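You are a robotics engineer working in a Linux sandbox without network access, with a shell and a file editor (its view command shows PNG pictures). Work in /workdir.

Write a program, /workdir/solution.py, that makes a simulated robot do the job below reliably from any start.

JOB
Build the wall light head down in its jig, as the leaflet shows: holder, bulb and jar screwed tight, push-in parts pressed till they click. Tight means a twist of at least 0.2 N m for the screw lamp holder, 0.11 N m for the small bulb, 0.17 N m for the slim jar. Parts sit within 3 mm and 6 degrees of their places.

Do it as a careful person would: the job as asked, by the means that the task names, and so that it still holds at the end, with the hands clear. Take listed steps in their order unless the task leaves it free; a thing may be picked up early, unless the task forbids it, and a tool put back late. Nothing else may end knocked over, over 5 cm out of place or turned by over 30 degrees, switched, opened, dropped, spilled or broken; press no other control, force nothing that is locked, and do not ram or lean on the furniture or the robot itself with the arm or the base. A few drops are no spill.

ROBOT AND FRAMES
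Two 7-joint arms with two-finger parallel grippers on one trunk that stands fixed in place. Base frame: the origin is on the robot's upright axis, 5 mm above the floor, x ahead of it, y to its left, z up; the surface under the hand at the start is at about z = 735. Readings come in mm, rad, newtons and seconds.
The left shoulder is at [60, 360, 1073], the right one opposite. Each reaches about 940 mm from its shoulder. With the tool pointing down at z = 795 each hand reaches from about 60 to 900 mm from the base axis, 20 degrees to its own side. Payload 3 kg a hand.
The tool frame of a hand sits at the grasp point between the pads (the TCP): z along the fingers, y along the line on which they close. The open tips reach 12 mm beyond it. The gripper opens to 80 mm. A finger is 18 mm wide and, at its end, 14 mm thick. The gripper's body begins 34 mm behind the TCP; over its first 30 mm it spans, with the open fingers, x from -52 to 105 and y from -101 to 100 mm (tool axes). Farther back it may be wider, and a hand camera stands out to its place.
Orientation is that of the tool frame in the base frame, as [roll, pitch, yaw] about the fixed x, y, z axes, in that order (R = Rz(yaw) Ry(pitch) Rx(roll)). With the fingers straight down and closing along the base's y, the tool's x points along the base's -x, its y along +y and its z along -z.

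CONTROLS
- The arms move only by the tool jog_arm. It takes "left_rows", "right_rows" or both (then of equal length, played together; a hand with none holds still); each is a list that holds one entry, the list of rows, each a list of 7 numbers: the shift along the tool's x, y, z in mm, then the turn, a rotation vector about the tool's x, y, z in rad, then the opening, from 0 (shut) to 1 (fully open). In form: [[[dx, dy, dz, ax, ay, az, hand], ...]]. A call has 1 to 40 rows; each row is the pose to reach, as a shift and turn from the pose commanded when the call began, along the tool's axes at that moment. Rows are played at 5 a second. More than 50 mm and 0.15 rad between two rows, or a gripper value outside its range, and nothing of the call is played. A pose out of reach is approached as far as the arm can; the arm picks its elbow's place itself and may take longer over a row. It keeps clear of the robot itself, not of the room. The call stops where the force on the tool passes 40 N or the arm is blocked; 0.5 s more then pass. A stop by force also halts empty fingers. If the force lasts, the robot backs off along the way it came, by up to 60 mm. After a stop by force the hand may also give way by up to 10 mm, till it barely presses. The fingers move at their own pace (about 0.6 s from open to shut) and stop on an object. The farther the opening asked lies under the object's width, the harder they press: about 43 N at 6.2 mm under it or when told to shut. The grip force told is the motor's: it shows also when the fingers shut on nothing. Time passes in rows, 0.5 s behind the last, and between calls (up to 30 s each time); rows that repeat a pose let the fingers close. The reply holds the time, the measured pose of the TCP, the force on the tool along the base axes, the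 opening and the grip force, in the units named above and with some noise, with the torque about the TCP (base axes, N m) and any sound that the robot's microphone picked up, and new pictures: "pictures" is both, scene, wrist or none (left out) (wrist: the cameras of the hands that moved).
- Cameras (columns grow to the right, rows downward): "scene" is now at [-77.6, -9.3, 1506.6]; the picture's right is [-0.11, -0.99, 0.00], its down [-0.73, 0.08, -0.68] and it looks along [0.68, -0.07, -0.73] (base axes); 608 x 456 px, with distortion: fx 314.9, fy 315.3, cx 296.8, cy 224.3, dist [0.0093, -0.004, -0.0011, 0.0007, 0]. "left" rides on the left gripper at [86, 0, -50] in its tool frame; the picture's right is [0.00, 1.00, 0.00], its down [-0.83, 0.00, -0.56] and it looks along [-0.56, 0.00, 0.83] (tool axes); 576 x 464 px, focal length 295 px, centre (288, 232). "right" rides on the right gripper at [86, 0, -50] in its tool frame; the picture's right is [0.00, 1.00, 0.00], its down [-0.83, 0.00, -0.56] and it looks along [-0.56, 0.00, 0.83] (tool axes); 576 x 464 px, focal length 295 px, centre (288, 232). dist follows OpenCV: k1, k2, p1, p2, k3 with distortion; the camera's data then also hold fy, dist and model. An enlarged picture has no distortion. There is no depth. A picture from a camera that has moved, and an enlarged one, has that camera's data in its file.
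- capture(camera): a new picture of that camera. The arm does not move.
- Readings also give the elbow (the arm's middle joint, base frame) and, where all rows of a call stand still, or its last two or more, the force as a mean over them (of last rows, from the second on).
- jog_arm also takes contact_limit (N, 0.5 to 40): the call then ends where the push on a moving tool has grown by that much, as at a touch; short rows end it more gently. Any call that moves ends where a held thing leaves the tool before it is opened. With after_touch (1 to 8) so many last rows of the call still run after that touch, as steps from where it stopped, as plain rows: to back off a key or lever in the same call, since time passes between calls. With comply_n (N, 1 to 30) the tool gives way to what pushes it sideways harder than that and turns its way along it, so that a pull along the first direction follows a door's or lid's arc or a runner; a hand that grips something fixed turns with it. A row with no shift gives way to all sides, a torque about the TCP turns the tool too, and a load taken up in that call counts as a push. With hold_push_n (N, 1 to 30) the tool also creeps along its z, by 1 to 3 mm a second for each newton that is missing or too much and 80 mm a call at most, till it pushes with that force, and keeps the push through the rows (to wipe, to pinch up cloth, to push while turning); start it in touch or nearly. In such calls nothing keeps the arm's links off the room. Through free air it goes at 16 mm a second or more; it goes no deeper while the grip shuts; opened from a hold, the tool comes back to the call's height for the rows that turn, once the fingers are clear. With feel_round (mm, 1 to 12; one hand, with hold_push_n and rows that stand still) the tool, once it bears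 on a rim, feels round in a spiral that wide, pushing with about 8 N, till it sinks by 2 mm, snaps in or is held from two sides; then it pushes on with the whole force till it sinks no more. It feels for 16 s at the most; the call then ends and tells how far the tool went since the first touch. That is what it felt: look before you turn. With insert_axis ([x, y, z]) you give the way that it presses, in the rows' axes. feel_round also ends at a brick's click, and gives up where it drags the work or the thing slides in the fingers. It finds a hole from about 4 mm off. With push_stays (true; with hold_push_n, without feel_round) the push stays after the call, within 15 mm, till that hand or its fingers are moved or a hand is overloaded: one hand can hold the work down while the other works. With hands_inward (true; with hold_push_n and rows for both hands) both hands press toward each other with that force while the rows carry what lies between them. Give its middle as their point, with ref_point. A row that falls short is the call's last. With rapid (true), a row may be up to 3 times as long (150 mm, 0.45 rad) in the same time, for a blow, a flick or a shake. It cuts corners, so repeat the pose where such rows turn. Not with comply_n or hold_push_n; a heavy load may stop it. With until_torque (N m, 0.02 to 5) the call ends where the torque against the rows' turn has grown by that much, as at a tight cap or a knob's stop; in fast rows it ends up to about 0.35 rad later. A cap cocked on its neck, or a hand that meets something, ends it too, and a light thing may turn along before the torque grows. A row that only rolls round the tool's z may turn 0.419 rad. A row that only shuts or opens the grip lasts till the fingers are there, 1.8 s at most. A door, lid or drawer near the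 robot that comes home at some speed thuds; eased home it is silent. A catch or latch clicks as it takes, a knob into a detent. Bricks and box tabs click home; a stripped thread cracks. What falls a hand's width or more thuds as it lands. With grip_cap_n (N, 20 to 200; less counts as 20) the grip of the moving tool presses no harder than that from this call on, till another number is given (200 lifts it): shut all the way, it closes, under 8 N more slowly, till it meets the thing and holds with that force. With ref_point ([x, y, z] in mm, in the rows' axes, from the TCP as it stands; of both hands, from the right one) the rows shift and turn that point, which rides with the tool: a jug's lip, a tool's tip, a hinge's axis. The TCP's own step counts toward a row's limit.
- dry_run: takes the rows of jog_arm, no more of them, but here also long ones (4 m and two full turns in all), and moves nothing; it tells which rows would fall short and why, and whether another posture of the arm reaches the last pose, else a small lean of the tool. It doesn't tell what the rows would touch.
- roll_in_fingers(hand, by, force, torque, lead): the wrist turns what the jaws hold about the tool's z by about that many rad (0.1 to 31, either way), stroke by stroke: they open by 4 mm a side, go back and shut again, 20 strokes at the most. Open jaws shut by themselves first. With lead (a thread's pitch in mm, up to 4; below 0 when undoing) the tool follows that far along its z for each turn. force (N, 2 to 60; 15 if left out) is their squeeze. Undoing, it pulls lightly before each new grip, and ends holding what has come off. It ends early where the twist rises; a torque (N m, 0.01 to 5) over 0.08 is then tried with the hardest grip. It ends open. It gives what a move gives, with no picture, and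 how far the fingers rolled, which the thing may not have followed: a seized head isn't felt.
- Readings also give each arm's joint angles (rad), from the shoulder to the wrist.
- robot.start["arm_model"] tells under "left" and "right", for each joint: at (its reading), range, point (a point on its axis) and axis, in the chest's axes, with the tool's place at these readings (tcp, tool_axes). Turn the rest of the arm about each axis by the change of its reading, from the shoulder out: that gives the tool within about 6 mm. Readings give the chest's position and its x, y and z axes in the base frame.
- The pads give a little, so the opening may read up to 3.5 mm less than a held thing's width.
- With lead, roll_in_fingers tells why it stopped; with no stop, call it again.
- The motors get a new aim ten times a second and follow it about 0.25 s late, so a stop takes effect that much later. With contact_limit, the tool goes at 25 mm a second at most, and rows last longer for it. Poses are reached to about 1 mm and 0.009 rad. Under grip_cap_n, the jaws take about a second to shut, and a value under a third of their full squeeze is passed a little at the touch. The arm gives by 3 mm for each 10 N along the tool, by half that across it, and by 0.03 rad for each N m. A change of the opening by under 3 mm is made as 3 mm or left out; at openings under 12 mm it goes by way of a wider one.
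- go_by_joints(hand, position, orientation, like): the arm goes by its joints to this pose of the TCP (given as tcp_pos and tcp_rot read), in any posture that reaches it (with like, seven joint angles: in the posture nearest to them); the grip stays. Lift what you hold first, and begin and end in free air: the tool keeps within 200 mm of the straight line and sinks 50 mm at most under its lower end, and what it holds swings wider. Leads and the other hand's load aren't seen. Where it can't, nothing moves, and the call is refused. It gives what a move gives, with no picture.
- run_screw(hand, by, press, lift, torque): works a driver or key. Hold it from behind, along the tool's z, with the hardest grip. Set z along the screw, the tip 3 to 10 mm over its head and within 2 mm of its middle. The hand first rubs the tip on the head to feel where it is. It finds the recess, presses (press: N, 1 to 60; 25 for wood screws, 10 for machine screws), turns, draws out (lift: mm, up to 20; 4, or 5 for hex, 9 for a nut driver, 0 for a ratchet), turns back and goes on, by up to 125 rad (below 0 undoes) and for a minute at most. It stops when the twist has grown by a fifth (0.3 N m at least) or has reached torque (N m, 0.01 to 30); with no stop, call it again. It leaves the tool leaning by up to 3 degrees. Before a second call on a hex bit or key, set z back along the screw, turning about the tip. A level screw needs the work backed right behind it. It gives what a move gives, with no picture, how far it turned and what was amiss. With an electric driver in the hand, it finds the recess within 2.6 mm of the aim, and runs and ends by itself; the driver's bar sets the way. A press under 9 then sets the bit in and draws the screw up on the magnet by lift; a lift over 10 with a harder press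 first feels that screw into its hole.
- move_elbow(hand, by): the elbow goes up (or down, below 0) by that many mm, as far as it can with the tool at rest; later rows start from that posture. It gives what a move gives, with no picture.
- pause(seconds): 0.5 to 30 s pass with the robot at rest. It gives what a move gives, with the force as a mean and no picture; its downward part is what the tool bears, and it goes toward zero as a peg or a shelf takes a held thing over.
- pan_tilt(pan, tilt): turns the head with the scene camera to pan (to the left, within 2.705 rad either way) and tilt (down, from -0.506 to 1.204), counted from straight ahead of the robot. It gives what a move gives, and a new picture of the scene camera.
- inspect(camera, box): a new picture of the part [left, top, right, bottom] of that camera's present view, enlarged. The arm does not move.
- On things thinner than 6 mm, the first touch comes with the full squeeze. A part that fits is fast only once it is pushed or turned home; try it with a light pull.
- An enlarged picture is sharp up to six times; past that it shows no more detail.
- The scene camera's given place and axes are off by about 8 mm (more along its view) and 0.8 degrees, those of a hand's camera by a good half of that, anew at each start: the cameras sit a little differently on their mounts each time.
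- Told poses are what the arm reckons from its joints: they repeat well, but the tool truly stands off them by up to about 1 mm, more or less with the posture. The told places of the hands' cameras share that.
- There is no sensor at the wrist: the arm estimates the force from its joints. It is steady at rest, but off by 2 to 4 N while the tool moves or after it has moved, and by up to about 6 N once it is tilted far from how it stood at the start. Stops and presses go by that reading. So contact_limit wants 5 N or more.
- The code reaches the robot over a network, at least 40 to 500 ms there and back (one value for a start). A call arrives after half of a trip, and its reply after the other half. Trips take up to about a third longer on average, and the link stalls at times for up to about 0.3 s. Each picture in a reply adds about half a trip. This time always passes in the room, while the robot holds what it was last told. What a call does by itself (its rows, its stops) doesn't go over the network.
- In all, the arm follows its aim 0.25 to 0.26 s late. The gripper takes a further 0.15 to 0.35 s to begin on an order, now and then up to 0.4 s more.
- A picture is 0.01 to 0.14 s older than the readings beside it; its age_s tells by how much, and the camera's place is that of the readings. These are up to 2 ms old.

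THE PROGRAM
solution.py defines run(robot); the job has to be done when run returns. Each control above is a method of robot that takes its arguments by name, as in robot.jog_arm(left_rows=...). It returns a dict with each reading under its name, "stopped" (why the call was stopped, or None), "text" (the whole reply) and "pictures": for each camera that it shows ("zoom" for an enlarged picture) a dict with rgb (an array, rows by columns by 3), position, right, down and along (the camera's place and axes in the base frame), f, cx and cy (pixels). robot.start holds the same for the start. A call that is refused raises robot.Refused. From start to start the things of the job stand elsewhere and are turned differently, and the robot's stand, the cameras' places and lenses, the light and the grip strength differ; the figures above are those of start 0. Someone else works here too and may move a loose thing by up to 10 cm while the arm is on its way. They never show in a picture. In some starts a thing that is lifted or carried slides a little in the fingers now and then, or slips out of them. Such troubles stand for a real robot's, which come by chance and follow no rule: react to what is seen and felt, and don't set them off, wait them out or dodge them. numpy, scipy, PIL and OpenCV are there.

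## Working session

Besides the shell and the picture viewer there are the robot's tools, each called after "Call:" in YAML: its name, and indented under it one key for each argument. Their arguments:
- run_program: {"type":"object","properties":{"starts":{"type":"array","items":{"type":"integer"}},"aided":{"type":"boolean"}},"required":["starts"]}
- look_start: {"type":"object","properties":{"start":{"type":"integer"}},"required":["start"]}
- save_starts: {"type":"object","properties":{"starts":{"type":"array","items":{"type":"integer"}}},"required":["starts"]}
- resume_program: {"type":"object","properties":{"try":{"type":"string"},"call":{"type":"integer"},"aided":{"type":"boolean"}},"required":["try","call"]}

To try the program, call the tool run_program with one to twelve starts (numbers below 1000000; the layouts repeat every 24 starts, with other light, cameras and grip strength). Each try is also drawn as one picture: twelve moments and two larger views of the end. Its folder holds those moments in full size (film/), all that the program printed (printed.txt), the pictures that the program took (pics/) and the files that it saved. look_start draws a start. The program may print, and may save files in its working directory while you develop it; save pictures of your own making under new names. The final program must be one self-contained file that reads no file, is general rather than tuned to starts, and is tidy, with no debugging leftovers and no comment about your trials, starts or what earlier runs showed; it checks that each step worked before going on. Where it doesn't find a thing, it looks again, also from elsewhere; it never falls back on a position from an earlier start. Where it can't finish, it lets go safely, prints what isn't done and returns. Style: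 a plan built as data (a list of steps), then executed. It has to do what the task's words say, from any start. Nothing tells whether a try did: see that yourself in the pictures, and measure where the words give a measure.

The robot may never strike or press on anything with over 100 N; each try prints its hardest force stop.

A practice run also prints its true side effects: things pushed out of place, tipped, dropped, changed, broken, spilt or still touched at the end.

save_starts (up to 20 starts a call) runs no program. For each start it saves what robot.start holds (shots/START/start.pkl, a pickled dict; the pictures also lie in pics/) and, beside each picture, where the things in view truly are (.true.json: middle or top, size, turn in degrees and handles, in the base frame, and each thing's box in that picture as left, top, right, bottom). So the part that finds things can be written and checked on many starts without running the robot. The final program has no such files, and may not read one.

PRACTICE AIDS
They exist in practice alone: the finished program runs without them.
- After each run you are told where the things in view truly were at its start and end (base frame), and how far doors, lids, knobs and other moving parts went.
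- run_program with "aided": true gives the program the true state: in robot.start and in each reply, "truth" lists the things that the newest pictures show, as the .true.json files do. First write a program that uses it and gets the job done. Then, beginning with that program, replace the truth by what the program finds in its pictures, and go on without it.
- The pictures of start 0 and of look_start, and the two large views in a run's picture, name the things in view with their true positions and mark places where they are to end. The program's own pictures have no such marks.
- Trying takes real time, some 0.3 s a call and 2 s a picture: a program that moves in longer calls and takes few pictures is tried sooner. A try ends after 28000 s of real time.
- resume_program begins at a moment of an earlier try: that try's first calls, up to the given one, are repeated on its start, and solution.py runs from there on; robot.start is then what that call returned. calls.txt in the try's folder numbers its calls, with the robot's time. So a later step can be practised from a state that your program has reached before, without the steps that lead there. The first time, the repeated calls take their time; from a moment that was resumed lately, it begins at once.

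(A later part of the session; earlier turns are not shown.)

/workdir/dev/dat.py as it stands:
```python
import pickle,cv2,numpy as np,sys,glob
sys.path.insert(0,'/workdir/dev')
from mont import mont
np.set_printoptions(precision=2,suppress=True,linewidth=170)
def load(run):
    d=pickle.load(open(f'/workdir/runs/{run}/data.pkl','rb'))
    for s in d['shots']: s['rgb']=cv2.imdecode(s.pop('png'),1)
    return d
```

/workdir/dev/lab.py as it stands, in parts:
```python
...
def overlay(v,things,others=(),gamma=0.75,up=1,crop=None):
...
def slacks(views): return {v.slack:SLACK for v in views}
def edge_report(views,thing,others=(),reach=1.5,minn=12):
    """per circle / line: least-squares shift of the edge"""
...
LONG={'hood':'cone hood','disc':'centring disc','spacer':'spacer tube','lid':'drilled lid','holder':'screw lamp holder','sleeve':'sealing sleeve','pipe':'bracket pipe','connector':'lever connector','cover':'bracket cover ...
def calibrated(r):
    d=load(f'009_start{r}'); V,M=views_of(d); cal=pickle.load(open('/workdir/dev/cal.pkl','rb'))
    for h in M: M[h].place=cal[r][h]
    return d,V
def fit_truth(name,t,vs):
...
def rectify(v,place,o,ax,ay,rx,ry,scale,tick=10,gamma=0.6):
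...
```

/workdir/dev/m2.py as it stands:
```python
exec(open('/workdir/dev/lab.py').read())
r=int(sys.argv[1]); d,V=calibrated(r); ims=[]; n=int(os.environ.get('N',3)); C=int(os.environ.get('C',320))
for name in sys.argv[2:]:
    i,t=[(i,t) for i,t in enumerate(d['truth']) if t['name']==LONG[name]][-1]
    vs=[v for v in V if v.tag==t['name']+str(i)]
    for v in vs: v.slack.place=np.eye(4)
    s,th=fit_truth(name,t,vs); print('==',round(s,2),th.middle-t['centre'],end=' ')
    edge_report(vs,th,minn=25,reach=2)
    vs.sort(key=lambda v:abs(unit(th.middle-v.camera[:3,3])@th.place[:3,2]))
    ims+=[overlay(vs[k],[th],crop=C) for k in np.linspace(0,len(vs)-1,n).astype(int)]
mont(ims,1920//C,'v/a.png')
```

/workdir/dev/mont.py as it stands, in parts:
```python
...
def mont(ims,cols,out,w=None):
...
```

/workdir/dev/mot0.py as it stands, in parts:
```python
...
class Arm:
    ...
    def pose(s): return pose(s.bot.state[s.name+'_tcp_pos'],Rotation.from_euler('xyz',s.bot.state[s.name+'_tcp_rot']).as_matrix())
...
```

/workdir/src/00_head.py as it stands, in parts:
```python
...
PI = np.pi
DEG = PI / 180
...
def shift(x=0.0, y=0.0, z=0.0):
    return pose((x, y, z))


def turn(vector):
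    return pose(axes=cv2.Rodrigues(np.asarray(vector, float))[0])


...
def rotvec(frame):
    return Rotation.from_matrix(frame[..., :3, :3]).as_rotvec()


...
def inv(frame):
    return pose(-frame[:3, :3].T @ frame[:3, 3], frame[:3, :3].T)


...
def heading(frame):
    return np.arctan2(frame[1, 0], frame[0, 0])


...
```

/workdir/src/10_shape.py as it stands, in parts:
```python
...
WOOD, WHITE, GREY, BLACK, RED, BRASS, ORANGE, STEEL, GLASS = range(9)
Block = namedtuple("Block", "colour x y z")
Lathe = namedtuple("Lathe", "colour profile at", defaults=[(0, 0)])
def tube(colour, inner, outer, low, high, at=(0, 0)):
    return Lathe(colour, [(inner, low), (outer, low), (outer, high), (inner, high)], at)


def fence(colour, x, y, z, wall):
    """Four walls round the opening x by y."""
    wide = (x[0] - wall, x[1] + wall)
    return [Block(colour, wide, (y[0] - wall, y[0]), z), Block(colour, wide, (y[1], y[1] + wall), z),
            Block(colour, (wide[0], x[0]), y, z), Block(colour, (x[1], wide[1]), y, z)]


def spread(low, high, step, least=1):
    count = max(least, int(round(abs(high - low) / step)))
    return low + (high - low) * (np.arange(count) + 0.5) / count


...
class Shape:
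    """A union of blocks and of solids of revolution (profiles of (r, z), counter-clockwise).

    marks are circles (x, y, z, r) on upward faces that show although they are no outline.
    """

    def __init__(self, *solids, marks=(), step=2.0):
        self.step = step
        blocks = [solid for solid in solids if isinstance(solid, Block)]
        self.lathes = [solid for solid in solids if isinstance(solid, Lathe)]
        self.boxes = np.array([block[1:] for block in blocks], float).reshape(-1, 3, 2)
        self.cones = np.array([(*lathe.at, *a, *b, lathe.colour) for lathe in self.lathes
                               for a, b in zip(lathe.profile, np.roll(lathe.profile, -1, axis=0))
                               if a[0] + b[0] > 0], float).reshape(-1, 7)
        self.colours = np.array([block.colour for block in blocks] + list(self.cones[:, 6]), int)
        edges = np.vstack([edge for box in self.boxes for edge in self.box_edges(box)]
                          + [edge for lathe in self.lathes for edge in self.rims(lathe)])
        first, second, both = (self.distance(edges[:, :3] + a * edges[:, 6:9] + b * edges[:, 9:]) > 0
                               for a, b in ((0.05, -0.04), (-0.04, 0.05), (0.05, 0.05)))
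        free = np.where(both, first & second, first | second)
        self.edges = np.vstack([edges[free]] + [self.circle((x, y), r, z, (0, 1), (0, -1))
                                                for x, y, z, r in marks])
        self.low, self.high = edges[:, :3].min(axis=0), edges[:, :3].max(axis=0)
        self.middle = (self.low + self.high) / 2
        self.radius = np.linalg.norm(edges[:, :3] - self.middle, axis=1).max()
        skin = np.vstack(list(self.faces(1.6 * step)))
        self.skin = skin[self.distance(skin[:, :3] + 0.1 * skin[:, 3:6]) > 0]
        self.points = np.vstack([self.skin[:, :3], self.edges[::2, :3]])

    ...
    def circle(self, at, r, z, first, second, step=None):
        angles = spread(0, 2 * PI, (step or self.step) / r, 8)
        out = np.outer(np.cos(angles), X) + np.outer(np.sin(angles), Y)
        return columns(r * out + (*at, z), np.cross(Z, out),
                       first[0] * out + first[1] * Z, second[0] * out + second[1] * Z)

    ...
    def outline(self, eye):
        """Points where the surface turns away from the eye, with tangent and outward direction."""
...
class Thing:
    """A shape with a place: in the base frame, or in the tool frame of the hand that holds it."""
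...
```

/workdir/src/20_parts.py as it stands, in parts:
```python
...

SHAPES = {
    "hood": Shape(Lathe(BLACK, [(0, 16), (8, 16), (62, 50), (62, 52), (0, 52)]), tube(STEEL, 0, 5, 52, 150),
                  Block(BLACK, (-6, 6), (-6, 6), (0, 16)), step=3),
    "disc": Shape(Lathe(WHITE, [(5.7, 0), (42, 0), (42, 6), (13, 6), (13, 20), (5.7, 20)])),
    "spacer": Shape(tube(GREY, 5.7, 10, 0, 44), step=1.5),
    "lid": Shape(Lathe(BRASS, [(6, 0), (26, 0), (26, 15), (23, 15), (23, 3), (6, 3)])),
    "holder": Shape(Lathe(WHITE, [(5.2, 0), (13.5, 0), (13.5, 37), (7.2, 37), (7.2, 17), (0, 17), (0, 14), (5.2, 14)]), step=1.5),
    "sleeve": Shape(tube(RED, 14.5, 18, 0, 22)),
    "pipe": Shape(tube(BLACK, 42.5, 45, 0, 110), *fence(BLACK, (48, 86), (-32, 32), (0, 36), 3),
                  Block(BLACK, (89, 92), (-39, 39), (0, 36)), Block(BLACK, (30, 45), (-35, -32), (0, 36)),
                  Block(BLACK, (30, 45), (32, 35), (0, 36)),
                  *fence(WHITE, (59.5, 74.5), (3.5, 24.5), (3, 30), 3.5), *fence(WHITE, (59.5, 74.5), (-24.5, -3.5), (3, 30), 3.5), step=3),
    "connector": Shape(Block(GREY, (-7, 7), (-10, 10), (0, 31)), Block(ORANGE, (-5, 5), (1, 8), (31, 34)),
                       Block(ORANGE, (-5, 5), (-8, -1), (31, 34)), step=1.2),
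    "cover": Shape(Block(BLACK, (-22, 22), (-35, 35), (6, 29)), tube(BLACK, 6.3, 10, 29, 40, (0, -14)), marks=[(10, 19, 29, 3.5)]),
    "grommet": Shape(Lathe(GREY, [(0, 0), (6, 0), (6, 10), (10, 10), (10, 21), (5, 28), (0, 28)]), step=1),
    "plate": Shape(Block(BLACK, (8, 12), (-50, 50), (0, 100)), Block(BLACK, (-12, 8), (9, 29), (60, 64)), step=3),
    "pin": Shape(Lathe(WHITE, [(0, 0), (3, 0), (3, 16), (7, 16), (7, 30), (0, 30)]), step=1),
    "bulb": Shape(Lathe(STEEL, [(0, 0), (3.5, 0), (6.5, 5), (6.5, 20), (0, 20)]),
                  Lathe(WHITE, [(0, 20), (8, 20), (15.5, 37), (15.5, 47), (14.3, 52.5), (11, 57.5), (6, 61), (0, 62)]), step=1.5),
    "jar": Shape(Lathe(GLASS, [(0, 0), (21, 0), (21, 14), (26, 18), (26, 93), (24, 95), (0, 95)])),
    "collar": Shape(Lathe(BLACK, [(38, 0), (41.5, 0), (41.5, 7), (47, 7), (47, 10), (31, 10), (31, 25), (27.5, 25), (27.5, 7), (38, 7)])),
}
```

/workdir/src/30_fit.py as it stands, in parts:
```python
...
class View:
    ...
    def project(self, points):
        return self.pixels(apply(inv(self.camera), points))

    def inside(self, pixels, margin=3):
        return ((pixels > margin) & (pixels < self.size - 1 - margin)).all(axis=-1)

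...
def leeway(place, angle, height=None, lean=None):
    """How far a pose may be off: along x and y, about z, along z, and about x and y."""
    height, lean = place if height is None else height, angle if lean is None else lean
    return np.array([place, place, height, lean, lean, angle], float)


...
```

View /workdir/v/a.png

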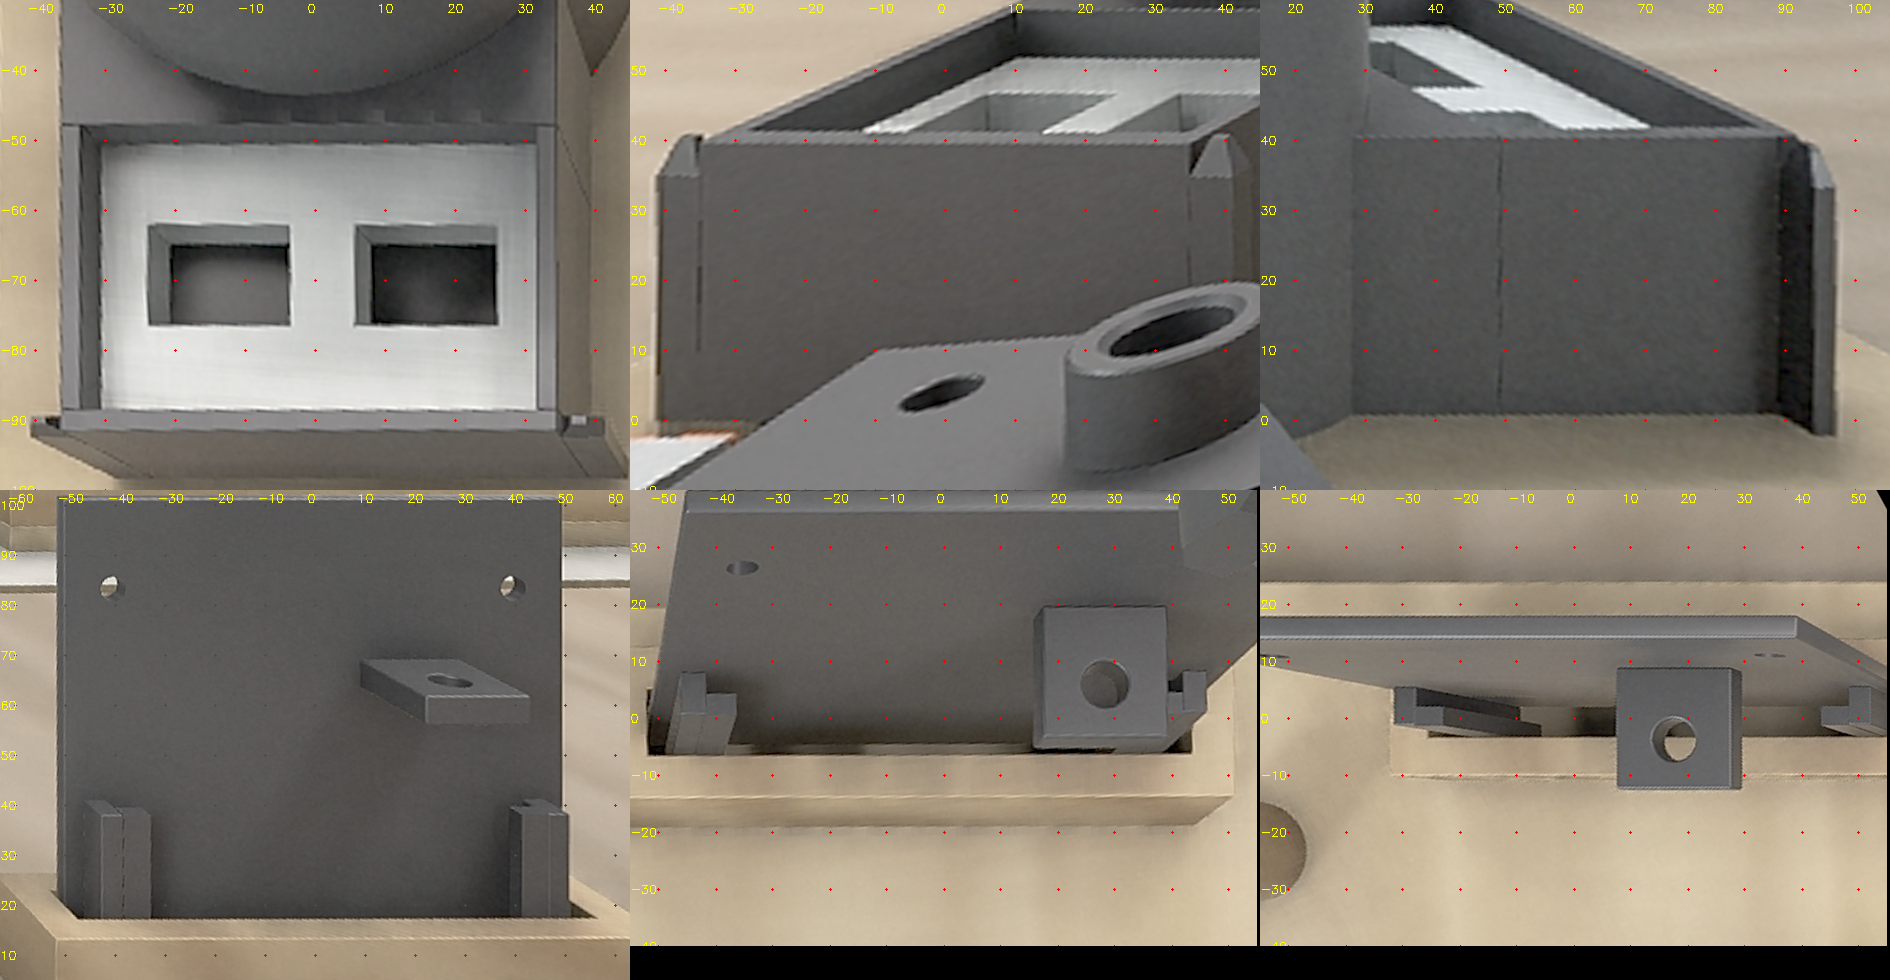

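```bash
cd /workdir; python3 - <<'E'
s=open('src/20_parts.py').read()
s=s[:s.index('SHAPES = {')]+'''SHAPES = {
    "hood": Shape(Lathe(BLACK, [(0, 17), (8, 17), (62, 50), (62, 52), (0, 52)]),
                  Lathe(STEEL, [(0, 52), (4.9, 52), (4.9, 148.5), (3.7, 150), (0, 150)]),
                  Block(BLACK, (-6, 6), (-6, 6), (0, 17)), step=3),
    "disc": Shape(Lathe(WHITE, [(5.6, 0), (40.5, 0), (41.9, 1.5), (41.9, 4.6), (40.5, 6), (13, 6), (13, 20),
                                (6.8, 20), (5.6, 19)]), marks=[(0, 0, 19, 5.6)]),
    "spacer": Shape(Lathe(GREY, [(6.8, 0), (9.95, 0), (9.95, 44), (6.8, 44), (5.6, 43), (5.6, 1)]),
                    marks=[(0, 0, 43, 5.6)], step=1.5),
    "lid": Shape(Lathe(BRASS, [(6.2, 0.2), (25.9, 0.2), (25.9, 15), (24, 15), (23, 14), (23, 3), (6.2, 3)])),
    "holder": Shape(Lathe(WHITE, [(6.7, 0.1), (13.5, 0.1), (13.5, 36.9), (8.8, 36.9), (7.3, 35.5), (7.3, 18),
                                  (5.3, 18), (5.3, 1.5)]), marks=[(0, 0, 35.5, 7.3), (0, 0, 1.5, -5.3)], step=1.5),
    "sleeve": Shape(Lathe(RED, [(15.3, 0.1), (18, 0.1), (18, 21.9), (15.3, 21.9), (14.2, 21), (14.2, 1)])),
    "pipe": Shape(tube(BLACK, 42.5, 45, 0, 110), *fence(BLACK, (50.5, 89.5), (-32.5, 32.5), (0, 40), 2.5),
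                  Block(BLACK, (43, 48), (-35, 35), (0, 40)), Block(BLACK, (50.5, 89.5), (-32.5, 32.5), (0, 21)),
                  *both_sides(BLACK, (89, 92), (35, 41), (0, 37)), *both_sides(BLACK, (28, 43), (32, 35), (0, 40)),
                  *both_sides(BLACK, (37, 43), (22, 32), (0, 40)),
                  Block(WHITE, (50.5, 62.7), (-32.5, 32.5), (21, 33)), Block(WHITE, (77.3, 89.5), (-32.5, 32.5), (21, 33)),
                  Block(WHITE, (62.7, 77.3), (-4.7, 4.7), (21, 33)),
                  *both_sides(WHITE, (62.7, 77.3), (25.3, 32.5), (21, 33)), step=3),
    "connector": Shape(Block(WHITE, (-7, 7), (-10, 10), (2, 31)), Block(WHITE, (-5.8, 5.8), (-8.8, 8.8), (0, 2)),
                       *both_sides(ORANGE, (-5, 5), (1, 8), (31, 34)), step=1.2),
    "cover": Shape(Block(BLACK, (-22, 22), (-35, 35), (6, 28.3)), *both_sides(BLACK, (-18, 18), (30, 32), (0, 6)),
                   Lathe(BLACK, [(6.1, 28.3), (9.4, 28.3), (9.4, 40), (7.1, 40), (6.1, 39.2)], (0, -14)),
                   marks=[(11, 19, 28.3, 3.4)]),
    "grommet": Shape(Lathe(GREY, [(0, 0), (6, 0), (6, 10), (10, 10), (10, 21), (5, 28), (0, 28)]), step=1),
    "plate": Shape(Block(BLACK, (9, 12), (-50, 50), (0, 100)), Block(BLACK, (-12, 9), (10, 28), (62.5, 67.5)),
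                   *both_sides(BLACK, (2.5, 9), (41.5, 45), (0, 40)), *both_sides(BLACK, (2.5, 5.5), (37, 41.5), (0, 40)),
                   marks=[(-2.5, 19, 67.5, 3.8)], step=3),
    "pin": Shape(Lathe(WHITE, [(0, 0), (3, 0), (3, 16), (7, 16), (7, 30), (0, 30)]), step=1),
    "bulb": Shape(Lathe(STEEL, [(0, 0), (3, 0), (6.7, 5), (6.7, 20), (0, 20)]),
                  Lathe(WHITE, [(0, 20), (8.3, 20), (15.6, 36), (15.6, 48), (14.8, 52.5), (11.5, 57.5), (6.2, 61), (0, 62)]),
                  step=1.5),
    "jar": Shape(Lathe(GLASS, [(0, 0), (21.3, 0), (21.3, 15), (26, 22), (26, 93), (24, 95), (0, 95)])),
    "collar": Shape(Lathe(BLACK, [(39, 0), (41.5, 0), (42, 7), (47, 7), (47, 10.3), (30, 10.3), (30, 24.6), (27.2, 24.6),
                                  (27.2, 7.5), (39, 7.5)])),
}
'''
open('src/20_parts.py','w').write(s)
s=open('src/10_shape.py').read()
s=s.replace('''def spread(''','''def both_sides(colour, x, y, z):
    return [Block(colour, x, y, z), Block(colour, x, (-y[1], -y[0]), z)]


def spread(''',1)
s=s.replace('''[self.circle((x, y), r, z, (0, 1), (0, -1))
                                                for x, y, z, r in marks])''','''[self.circle((x, y), abs(r), z, (0, np.sign(r)), (0, -np.sign(r)))
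                                                for x, y, z, r in marks])''')
s=s.replace("marks are circles (x, y, z, r) on upward faces that show although they are no outline.","marks are mouths of holes (x, y, z, r) that show all round; r is negative where they face down.")
open('src/10_shape.py','w').write(s)
E
C=380 N=2 python3 dev/m2.py 1 pipe plate cover connector jar collar | sed 's/ e0\.[0-9]*//g; s/line //g; s/0\.00/0/g'
cat > dev/m3.py <<'E'
exec(open('/workdir/dev/lab.py').read())
def get(r,name):
    d,V=calibrated(r)
    i,t=[(i,t) for i,t in enumerate(d['truth']) if t['name']==LONG[name]][0]
    vs=[v for v in V if v.tag==t['name']+str(i)]
    s,th=fit_truth(name,t,vs); return V,th,vs
ims=[]
V,p,vs=get(1,'plate'); F=[v for v in V if v.tag=='full' and v.hand=='right']
ims.append(rectify(F[3],p.place,(0,0,0),X,Y,(-300,80),(-170,200),2.4,20,1))
V,p,vs=get(1,'hood'); F=[v for v in V if v.tag=='full' and v.hand=='left']
ims.append(rectify(F[3],p.place,(0,0,0),X,Y,(-140,240),(-270,100),2.4,20,1))
mont(ims,3,'v/b.png')
E
python3 dev/m3.py
```

```text
== 0.66 [0.25 0.26 0.83] pipe *,-32.5,33 n62: 0 0.66 -0.74 | *,-32.5,40 n26: 0 0.33 -0.12 | *,-35,0 n37: 0 0 0.04 | *,-35,40 n103: 0 0 -0.01 | *,-4.7,33 n28: 0 0.13 -0.86 | *,32.5,40 n78: 0 -0.43 -0.26 | *,35,0 n87: 0 0.13 0.18 | *,35,40 n43: 0 0.09 -0.08 | 50.5,*,33 n142: -0.90 0 -0.67 | 62.7,*,21 n38: -1.59 0 1.50 | 77.3,*,33 n83: -1.41 0 -0.56 | 89,41,* n43: 0.17 0.02 0 | 89.5,*,40 n154: -0.09 0 0 | 92,*,0 n167: 0.18 0 0.11 | 92,-41,* n59: 0.35 0.03 0 | 92,41,* n36: 0.32 -0.08 0 | rim@0,0 r42.5 z0 n36: 0.28 0.25 | rim@0,0 r42.5 z110 n260: 0.57 0.29 | rim@0,0 r45 z0 n129: -0.24 0.11 | rim@0,0 r45 z110 n265: -0.17 0.06 | side@0,0 r45 z0 n452: -0.14 0
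== 0.48 [-0.12 -0.28  0.82] plate *,10,62.5 n35: 0 -0.40 0.98 | *,28,67.5 n35: 0 0.64 1.10 | -12,*,62.5 n35: -0.38 0 0.52 | 12,*,0 n30: 1.56 0 -0.45 | 12,*,100 n165: 0.08 0 -0.03 | 12,-50,* n120: 0.06 -0.01 0 | 12,50,* n79: 0.05 -0.06 0 | 2.5,-37,* n29: -1.25 0.65 0 | 2.5,-45,* n28: -0.36 -1.80 0 | 2.5,45,* n34: -1.01 1.13 0 | 5.5,37,* n37: -0.62 -0.40 0 | 9,*,0 n81: -0.25 0 -0 | 9,*,100 n66: 0.02 0 -0 | 9,*,67.5 n29: -0.76 0 0.63 | 9,-45,* n36: -0.08 -0.95 0 | 9,-50,* n112: -0.11 0.08 0 | 9,50,* n112: 0.02 0.02 0 | mark n45: -0.02 0 -1.09 0.27
== 0.72 [-0.6   0.55  1.01] cover *,-32,0 n36: 0 0.83 1.06 | *,-35,28.3 n99: 0 -0.08 -0.34 | *,-35,6 n66: 0 -0.84 -0.05 | *,32,0 n36: 0 -0.14 0.92 | *,35,28.3 n110: 0 0.01 -0.13 | *,35,6 n66: 0 -0.01 -0.04 | -22,*,28.3 n70: -0.25 0 -0.33 | -22,*,6 n198: -0.09 0 -0.02 | -22,-35,* n44: -0.27 0.06 0 | 22,*,28.3 n231: 0.10 0 0.04 | 22,*,6 n35: 0.10 0 -0.02 | 22,35,* n44: 0.18 -0.11 0 | mark n80: 0.22 0 -0.34 0.12 | rim@0,-14 r6.1 z28.3 n36: -0.24 -0.27 | rim@0,-14 r6.1 z39.2 n59: -0.12 0.30 | rim@0,-14 r9.4 z28.3 n101: -0.01 -0.08 | rim@0,-14 r9.4 z40 n132: -0.47 0.28 | side@0,-14 r9.4 z28.3 n82: 0.06 0
== 0.73 [-1.09  0.4   0.81] connector *,-10,31 n45: 0 -0.03 -0.12 | *,-8.8,2 n34: 0 0.17 -1.88 | *,10,2 n41: 0 -0.67 -1.83 | *,10,31 n35: 0 -0.03 0.03 | *,8.8,0 n47: 0 0.40 0.04 | -5,*,34 n70: 0.35 0 -0.03 | -5.8,*,2 n90: 0.19 0 -1.91 | -7,*,31 n136: -0.01 0 -0 | -7,-10,* n48: 0 -0.06 0 | -7,10,* n120: -0.05 0 0 | 5.8,*,0 n103: 0.04 0 0.09 | 7,*,2 n39: -0.05 0 -0.12 | 7,-10,* n119: 0.07 0 0 | 7,10,* n48: 0.07 0.02 0
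== 0.09 [-0.24  1.15 -1.02] jar rim@0,0 r21.3 z0 n116: 0.11 0.04 | rim@0,0 r24 z95 n64: 0.43 0.01 | side@0,0 r26 z22 n175: -0.24 0
== 0.69 [0.3  0.42 0.75] collar rim@0,0 r27.2 z24.6 n265: 0.07 0.02 | rim@0,0 r27.2 z7.5 n189: 0.40 -0.02 | rim@0,0 r30 z24.6 n316: -0.28 0.17 | rim@0,0 r41.5 z0 n163: -0.51 -0.05 | rim@0,0 r47 z10.3 n360: -0.02 0.05 | rim@0,0 r47 z7 n415: -0.13 -0.23 | side@0,0 r30 z10.3 n91: 0.05 0
```

View /workdir/v/b.png

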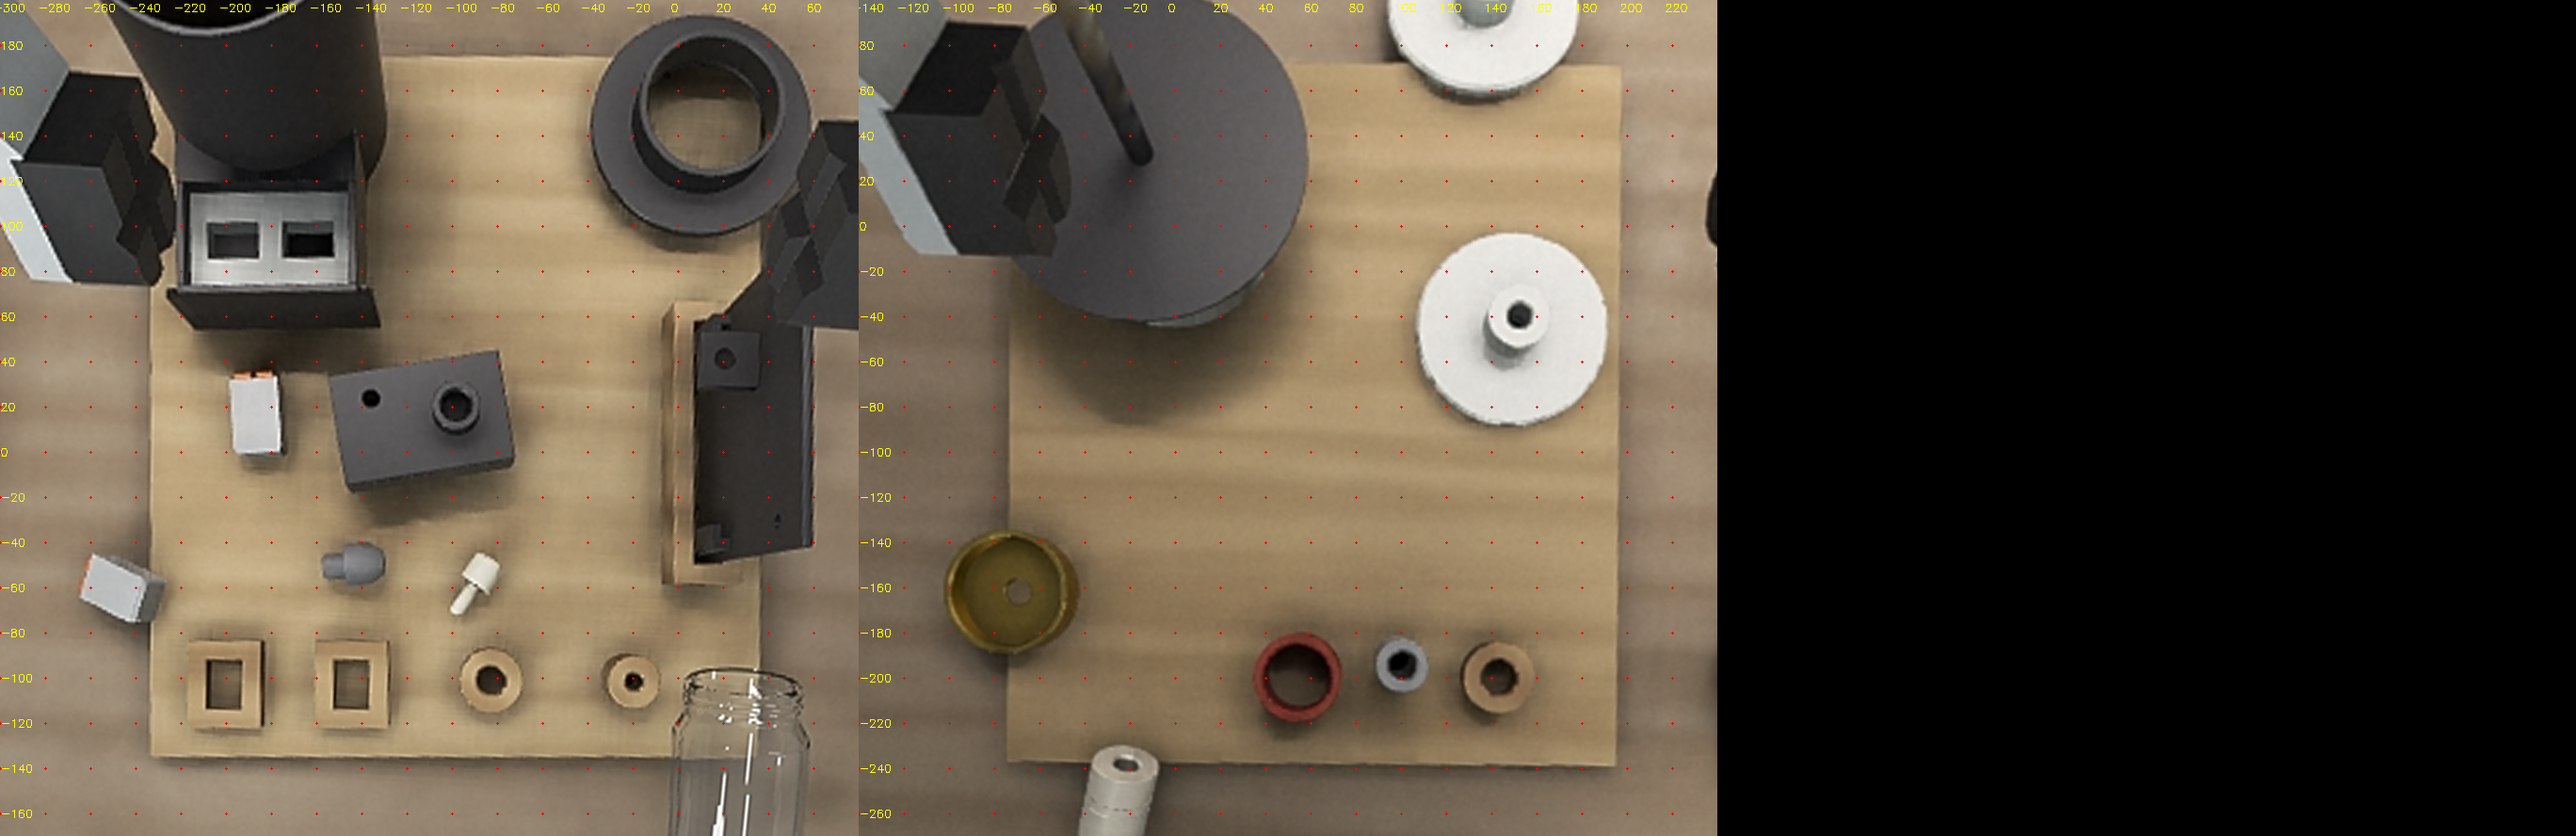

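```bash
cd /workdir; python3 - <<'E'
s=open('src/20_parts.py').read()
s=s.replace('''SHAPES = {''','''LEFT_BOARD = Shape(Block(WOOD, (-75, 195), (-237, 73), (-9, 0)), tube(WHITE, 42.3, 44.4, 0, 40),
                   tube(WOOD, 7.5, 15, 0, 16, (140, -195)), step=4)
RIGHT_BOARD = Shape(Block(WOOD, (-234, 36), (-135, 175), (-9, 0)), *fence(WOOD, (0.5, 13), (-51, 51), (0, 18), 7),
                    *fence(WOOD, (-206.6, -191.4), (-110.6, -89.4), (0, 10), 8),
                    *fence(WOOD, (-151.6, -136.4), (-110.6, -89.4), (0, 10), 8),
                    tube(WOOD, 6.5, 13, 0, 10, (-84, -100)), tube(WOOD, 3.5, 11, 0, 16, (-24, -100)), step=4)
LEAFLET = Shape(Block(WHITE, (0, 3), (-210, 210), (0, 297)), step=12)

SHAPES = {''')
s=s.replace('tube(BLACK, 42.5, 45, 0, 110)','tube(BLACK, 42.9, 44.9, 0, 110)').replace('(21, 33)','(21, 32.3)').replace('(21, 32.3)','(22, 32.3)').replace('(0, 21))','(0, 22))')
s=s.replace('Block(BLACK, (-12, 9), (10, 28), (62.5, 67.5))','Block(BLACK, (-12, 9), (9, 29), (63, 68))').replace('(2.5, 9), (41.5, 45)','(1.8, 9), (42, 46)').replace('(2.5, 5.5), (37, 41.5)','(1.8, 4.9), (36.5, 42)').replace('(-2.5, 19, 67.5, 3.8)','(-3, 19, 68, 3.8)')
s=s.replace('(-5, 5), (1, 8), (31, 34)','(-4.7, 4.7), (1, 8), (31, 34)').replace('(41.5, 0), (42, 7)','(41, 0), (42.4, 2), (42.4, 7)').replace('28.3','28.1')
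open('src/20_parts.py','w').write(s)
E
cat > dev/m3.py <<'E'
exec(open('/workdir/dev/lab.py').read())
def get(r,name):
    d,V=calibrated(r)
    i,t=[(i,t) for i,t in enumerate(d['truth']) if t['name']==LONG[name]][0]
    vs=[v for v in V if v.tag==t['name']+str(i)]
    s,th=fit_truth(name,t,vs); return V,th,vs
ims=[]
V,p,vs=get(1,'plate'); R=[v for v in V if v.hand=='right']; L=[v for v in V if v.hand=='left']
b=Thing('rb',RIGHT_BOARD,p.place.copy()); vs=[v for v in R if v.tag[:4] in('full','seat','wall')]
print(fit(vs,[b],{b:leeway(2,0.02,0.01,1e-5),**slacks(vs)},others=[p]),(inv(p.place)@b.place)[:3,3],heading(inv(p.place)@b.place)/DEG); edge_report(vs,b,[p],2.5,110)
ims+=[overlay(v,[b],[p],crop=320) for v in [v for v in vs if v.tag[:4]=='seat'][1:4]]
for name,xy,ang in (('grommet',(-143,-48),0),('pin',(-90,-57),58)):
    sh=SHAPES[name]; th=Thing(name,sh,p.place@shift(*xy,sh.high[0])@turn(ang*DEG*Z)@turn(PI/2*Y)@pose(-sh.middle))
    vs=[v for v in R if v.f>700 and v.inside(v.project(th.middle),50)]
    print(len(vs),fit(vs,[th],{th:leeway(3,0.2),**slacks(vs)},others=[p,b],reaches=(4,3,2,1,1))); edge_report(vs,th,[p,b],2.5,20)
    print((inv(p.place)@th.place)[:3,2:].T)
    ims+=[overlay(v,[th],crop=320,up=2) for v in vs[::3][:3]]
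lf=Thing('leaf',LEAFLET,shift(820,-40,747)@turn(0.3*Y)); vs=[v for v in V if v.tag=='full']
print(fit(vs,[lf],{lf:leeway(30,0.1)},reaches=(40,30,20,10,5,3)),lf.place[:3,3],rotvec(lf.place)); edge_report(vs,lf,[],10,20)
ims+=[cv2.resize(overlay(v,[lf]),(397,320))[:,:320] for v in vs if v.inside(v.project(lf.middle),0)][:3]
mont(ims,6,'v/b.png')
E
python3 dev/m3.py | sed 's/ e0\.[0-9]*//g; s/line //g; s/0\.00/0/g'
```

```text
[np.float64(0.43315510057216045)] [ 0.51 -0.03  0.  ] 08031596501056506
rb *,-118.6,0 n128: 0 0.73 0.92 | *,-118.6,10 n114: 0 -1.92 0.11 | *,-135,-9 n484: 0 0.04 0.04 | *,-135,0 n723: 0 -0 -0.03 | *,-81.4,0 n170: 0 -1.81 0.35 | *,175,0 n294: 0 -0.14 0.23 | -128.4,*,0 n118: -0.47 0 -0.39 | -183.4,*,0 n136: 0.05 0 0.21 | -234,*,-9 n146: -0.31 0 0.72 | -234,*,0 n496: -0.03 0 -0.02 | -6.5,*,0 n372: -1.63 0 0.57 | 0.5,*,18 n323: -0.70 0 2.37 | 20,*,0 n110: 0.66 0 0.35 | 36,*,-9 n226: -0.07 0 -0.17 | 36,*,0 n415: -0.40 0 0.34 | rim@-24,-100 r11 z0 n174: 0.12 0.28 0.13 -0.43 | rim@-24,-100 r11 z16 n154: -0.25 0.06 -0.04 -0.29 | rim@-84,-100 r13 z0 n227: 0.33 -0.04 0.09 -0.31 | rim@-84,-100 r13 z10 n200: 0.25 1.36 -0.17 -0.25 | rim@-84,-100 r6.5 z10 n113: -0.40 1.20 0.05 -0.17 | side@-24,-100 r11 z0 n154: 0.05 0 0.22 -0.19
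4 [np.float64(0.4933252817719811)]
grommet rim@0,0 r10 z10 n102: -0.91 0.03 | rim@0,0 r10 z21 n44: -0.79 -0.48 | rim@0,0 r5 z28 n27: 0.60 -1.73 | rim@0,0 r6 z0 n73: -0.39 0.23 | side@0,0 r10 z10 n82: -0.72 0 | side@0,0 r10 z21 n51: -0.53 0
[[   1.     -0.      0.06]
 [-155.66  -50.54    7.73]]
5 [np.float64(0.6047564895606359)]
pin rim@0,0 r3 z0 n35: -1.09 1.21 | rim@0,0 r7 z16 n70: -0.22 -0.04 | rim@0,0 r7 z30 n74: 0.24 -1.42 | side@0,0 r3 z0 n139: -0.05 0 | side@0,0 r7 z16 n132: -0.01 0
[[  0.56   0.83  -0.01]
 [-99.07 -72.5    6.71]]
[np.float64(0.8204112140608764)] [823.84 -11.63 754.44] [-0.01  0.51  0.04]
leaf 0,*,0 n72: -0.19 0 -0.17 | 0,*,297 n64: -0.17 0 0.14 | 0,-210,* n50: 0.18 0.94 0 | 0,210,* n37: 0.17 -1.39 0 | 3,*,0 n106: 0.10 0 0.08 | 3,-210,* n46: 0.61 0.25 0 | 3,210,* n33: 0.25 -0.32 0
```

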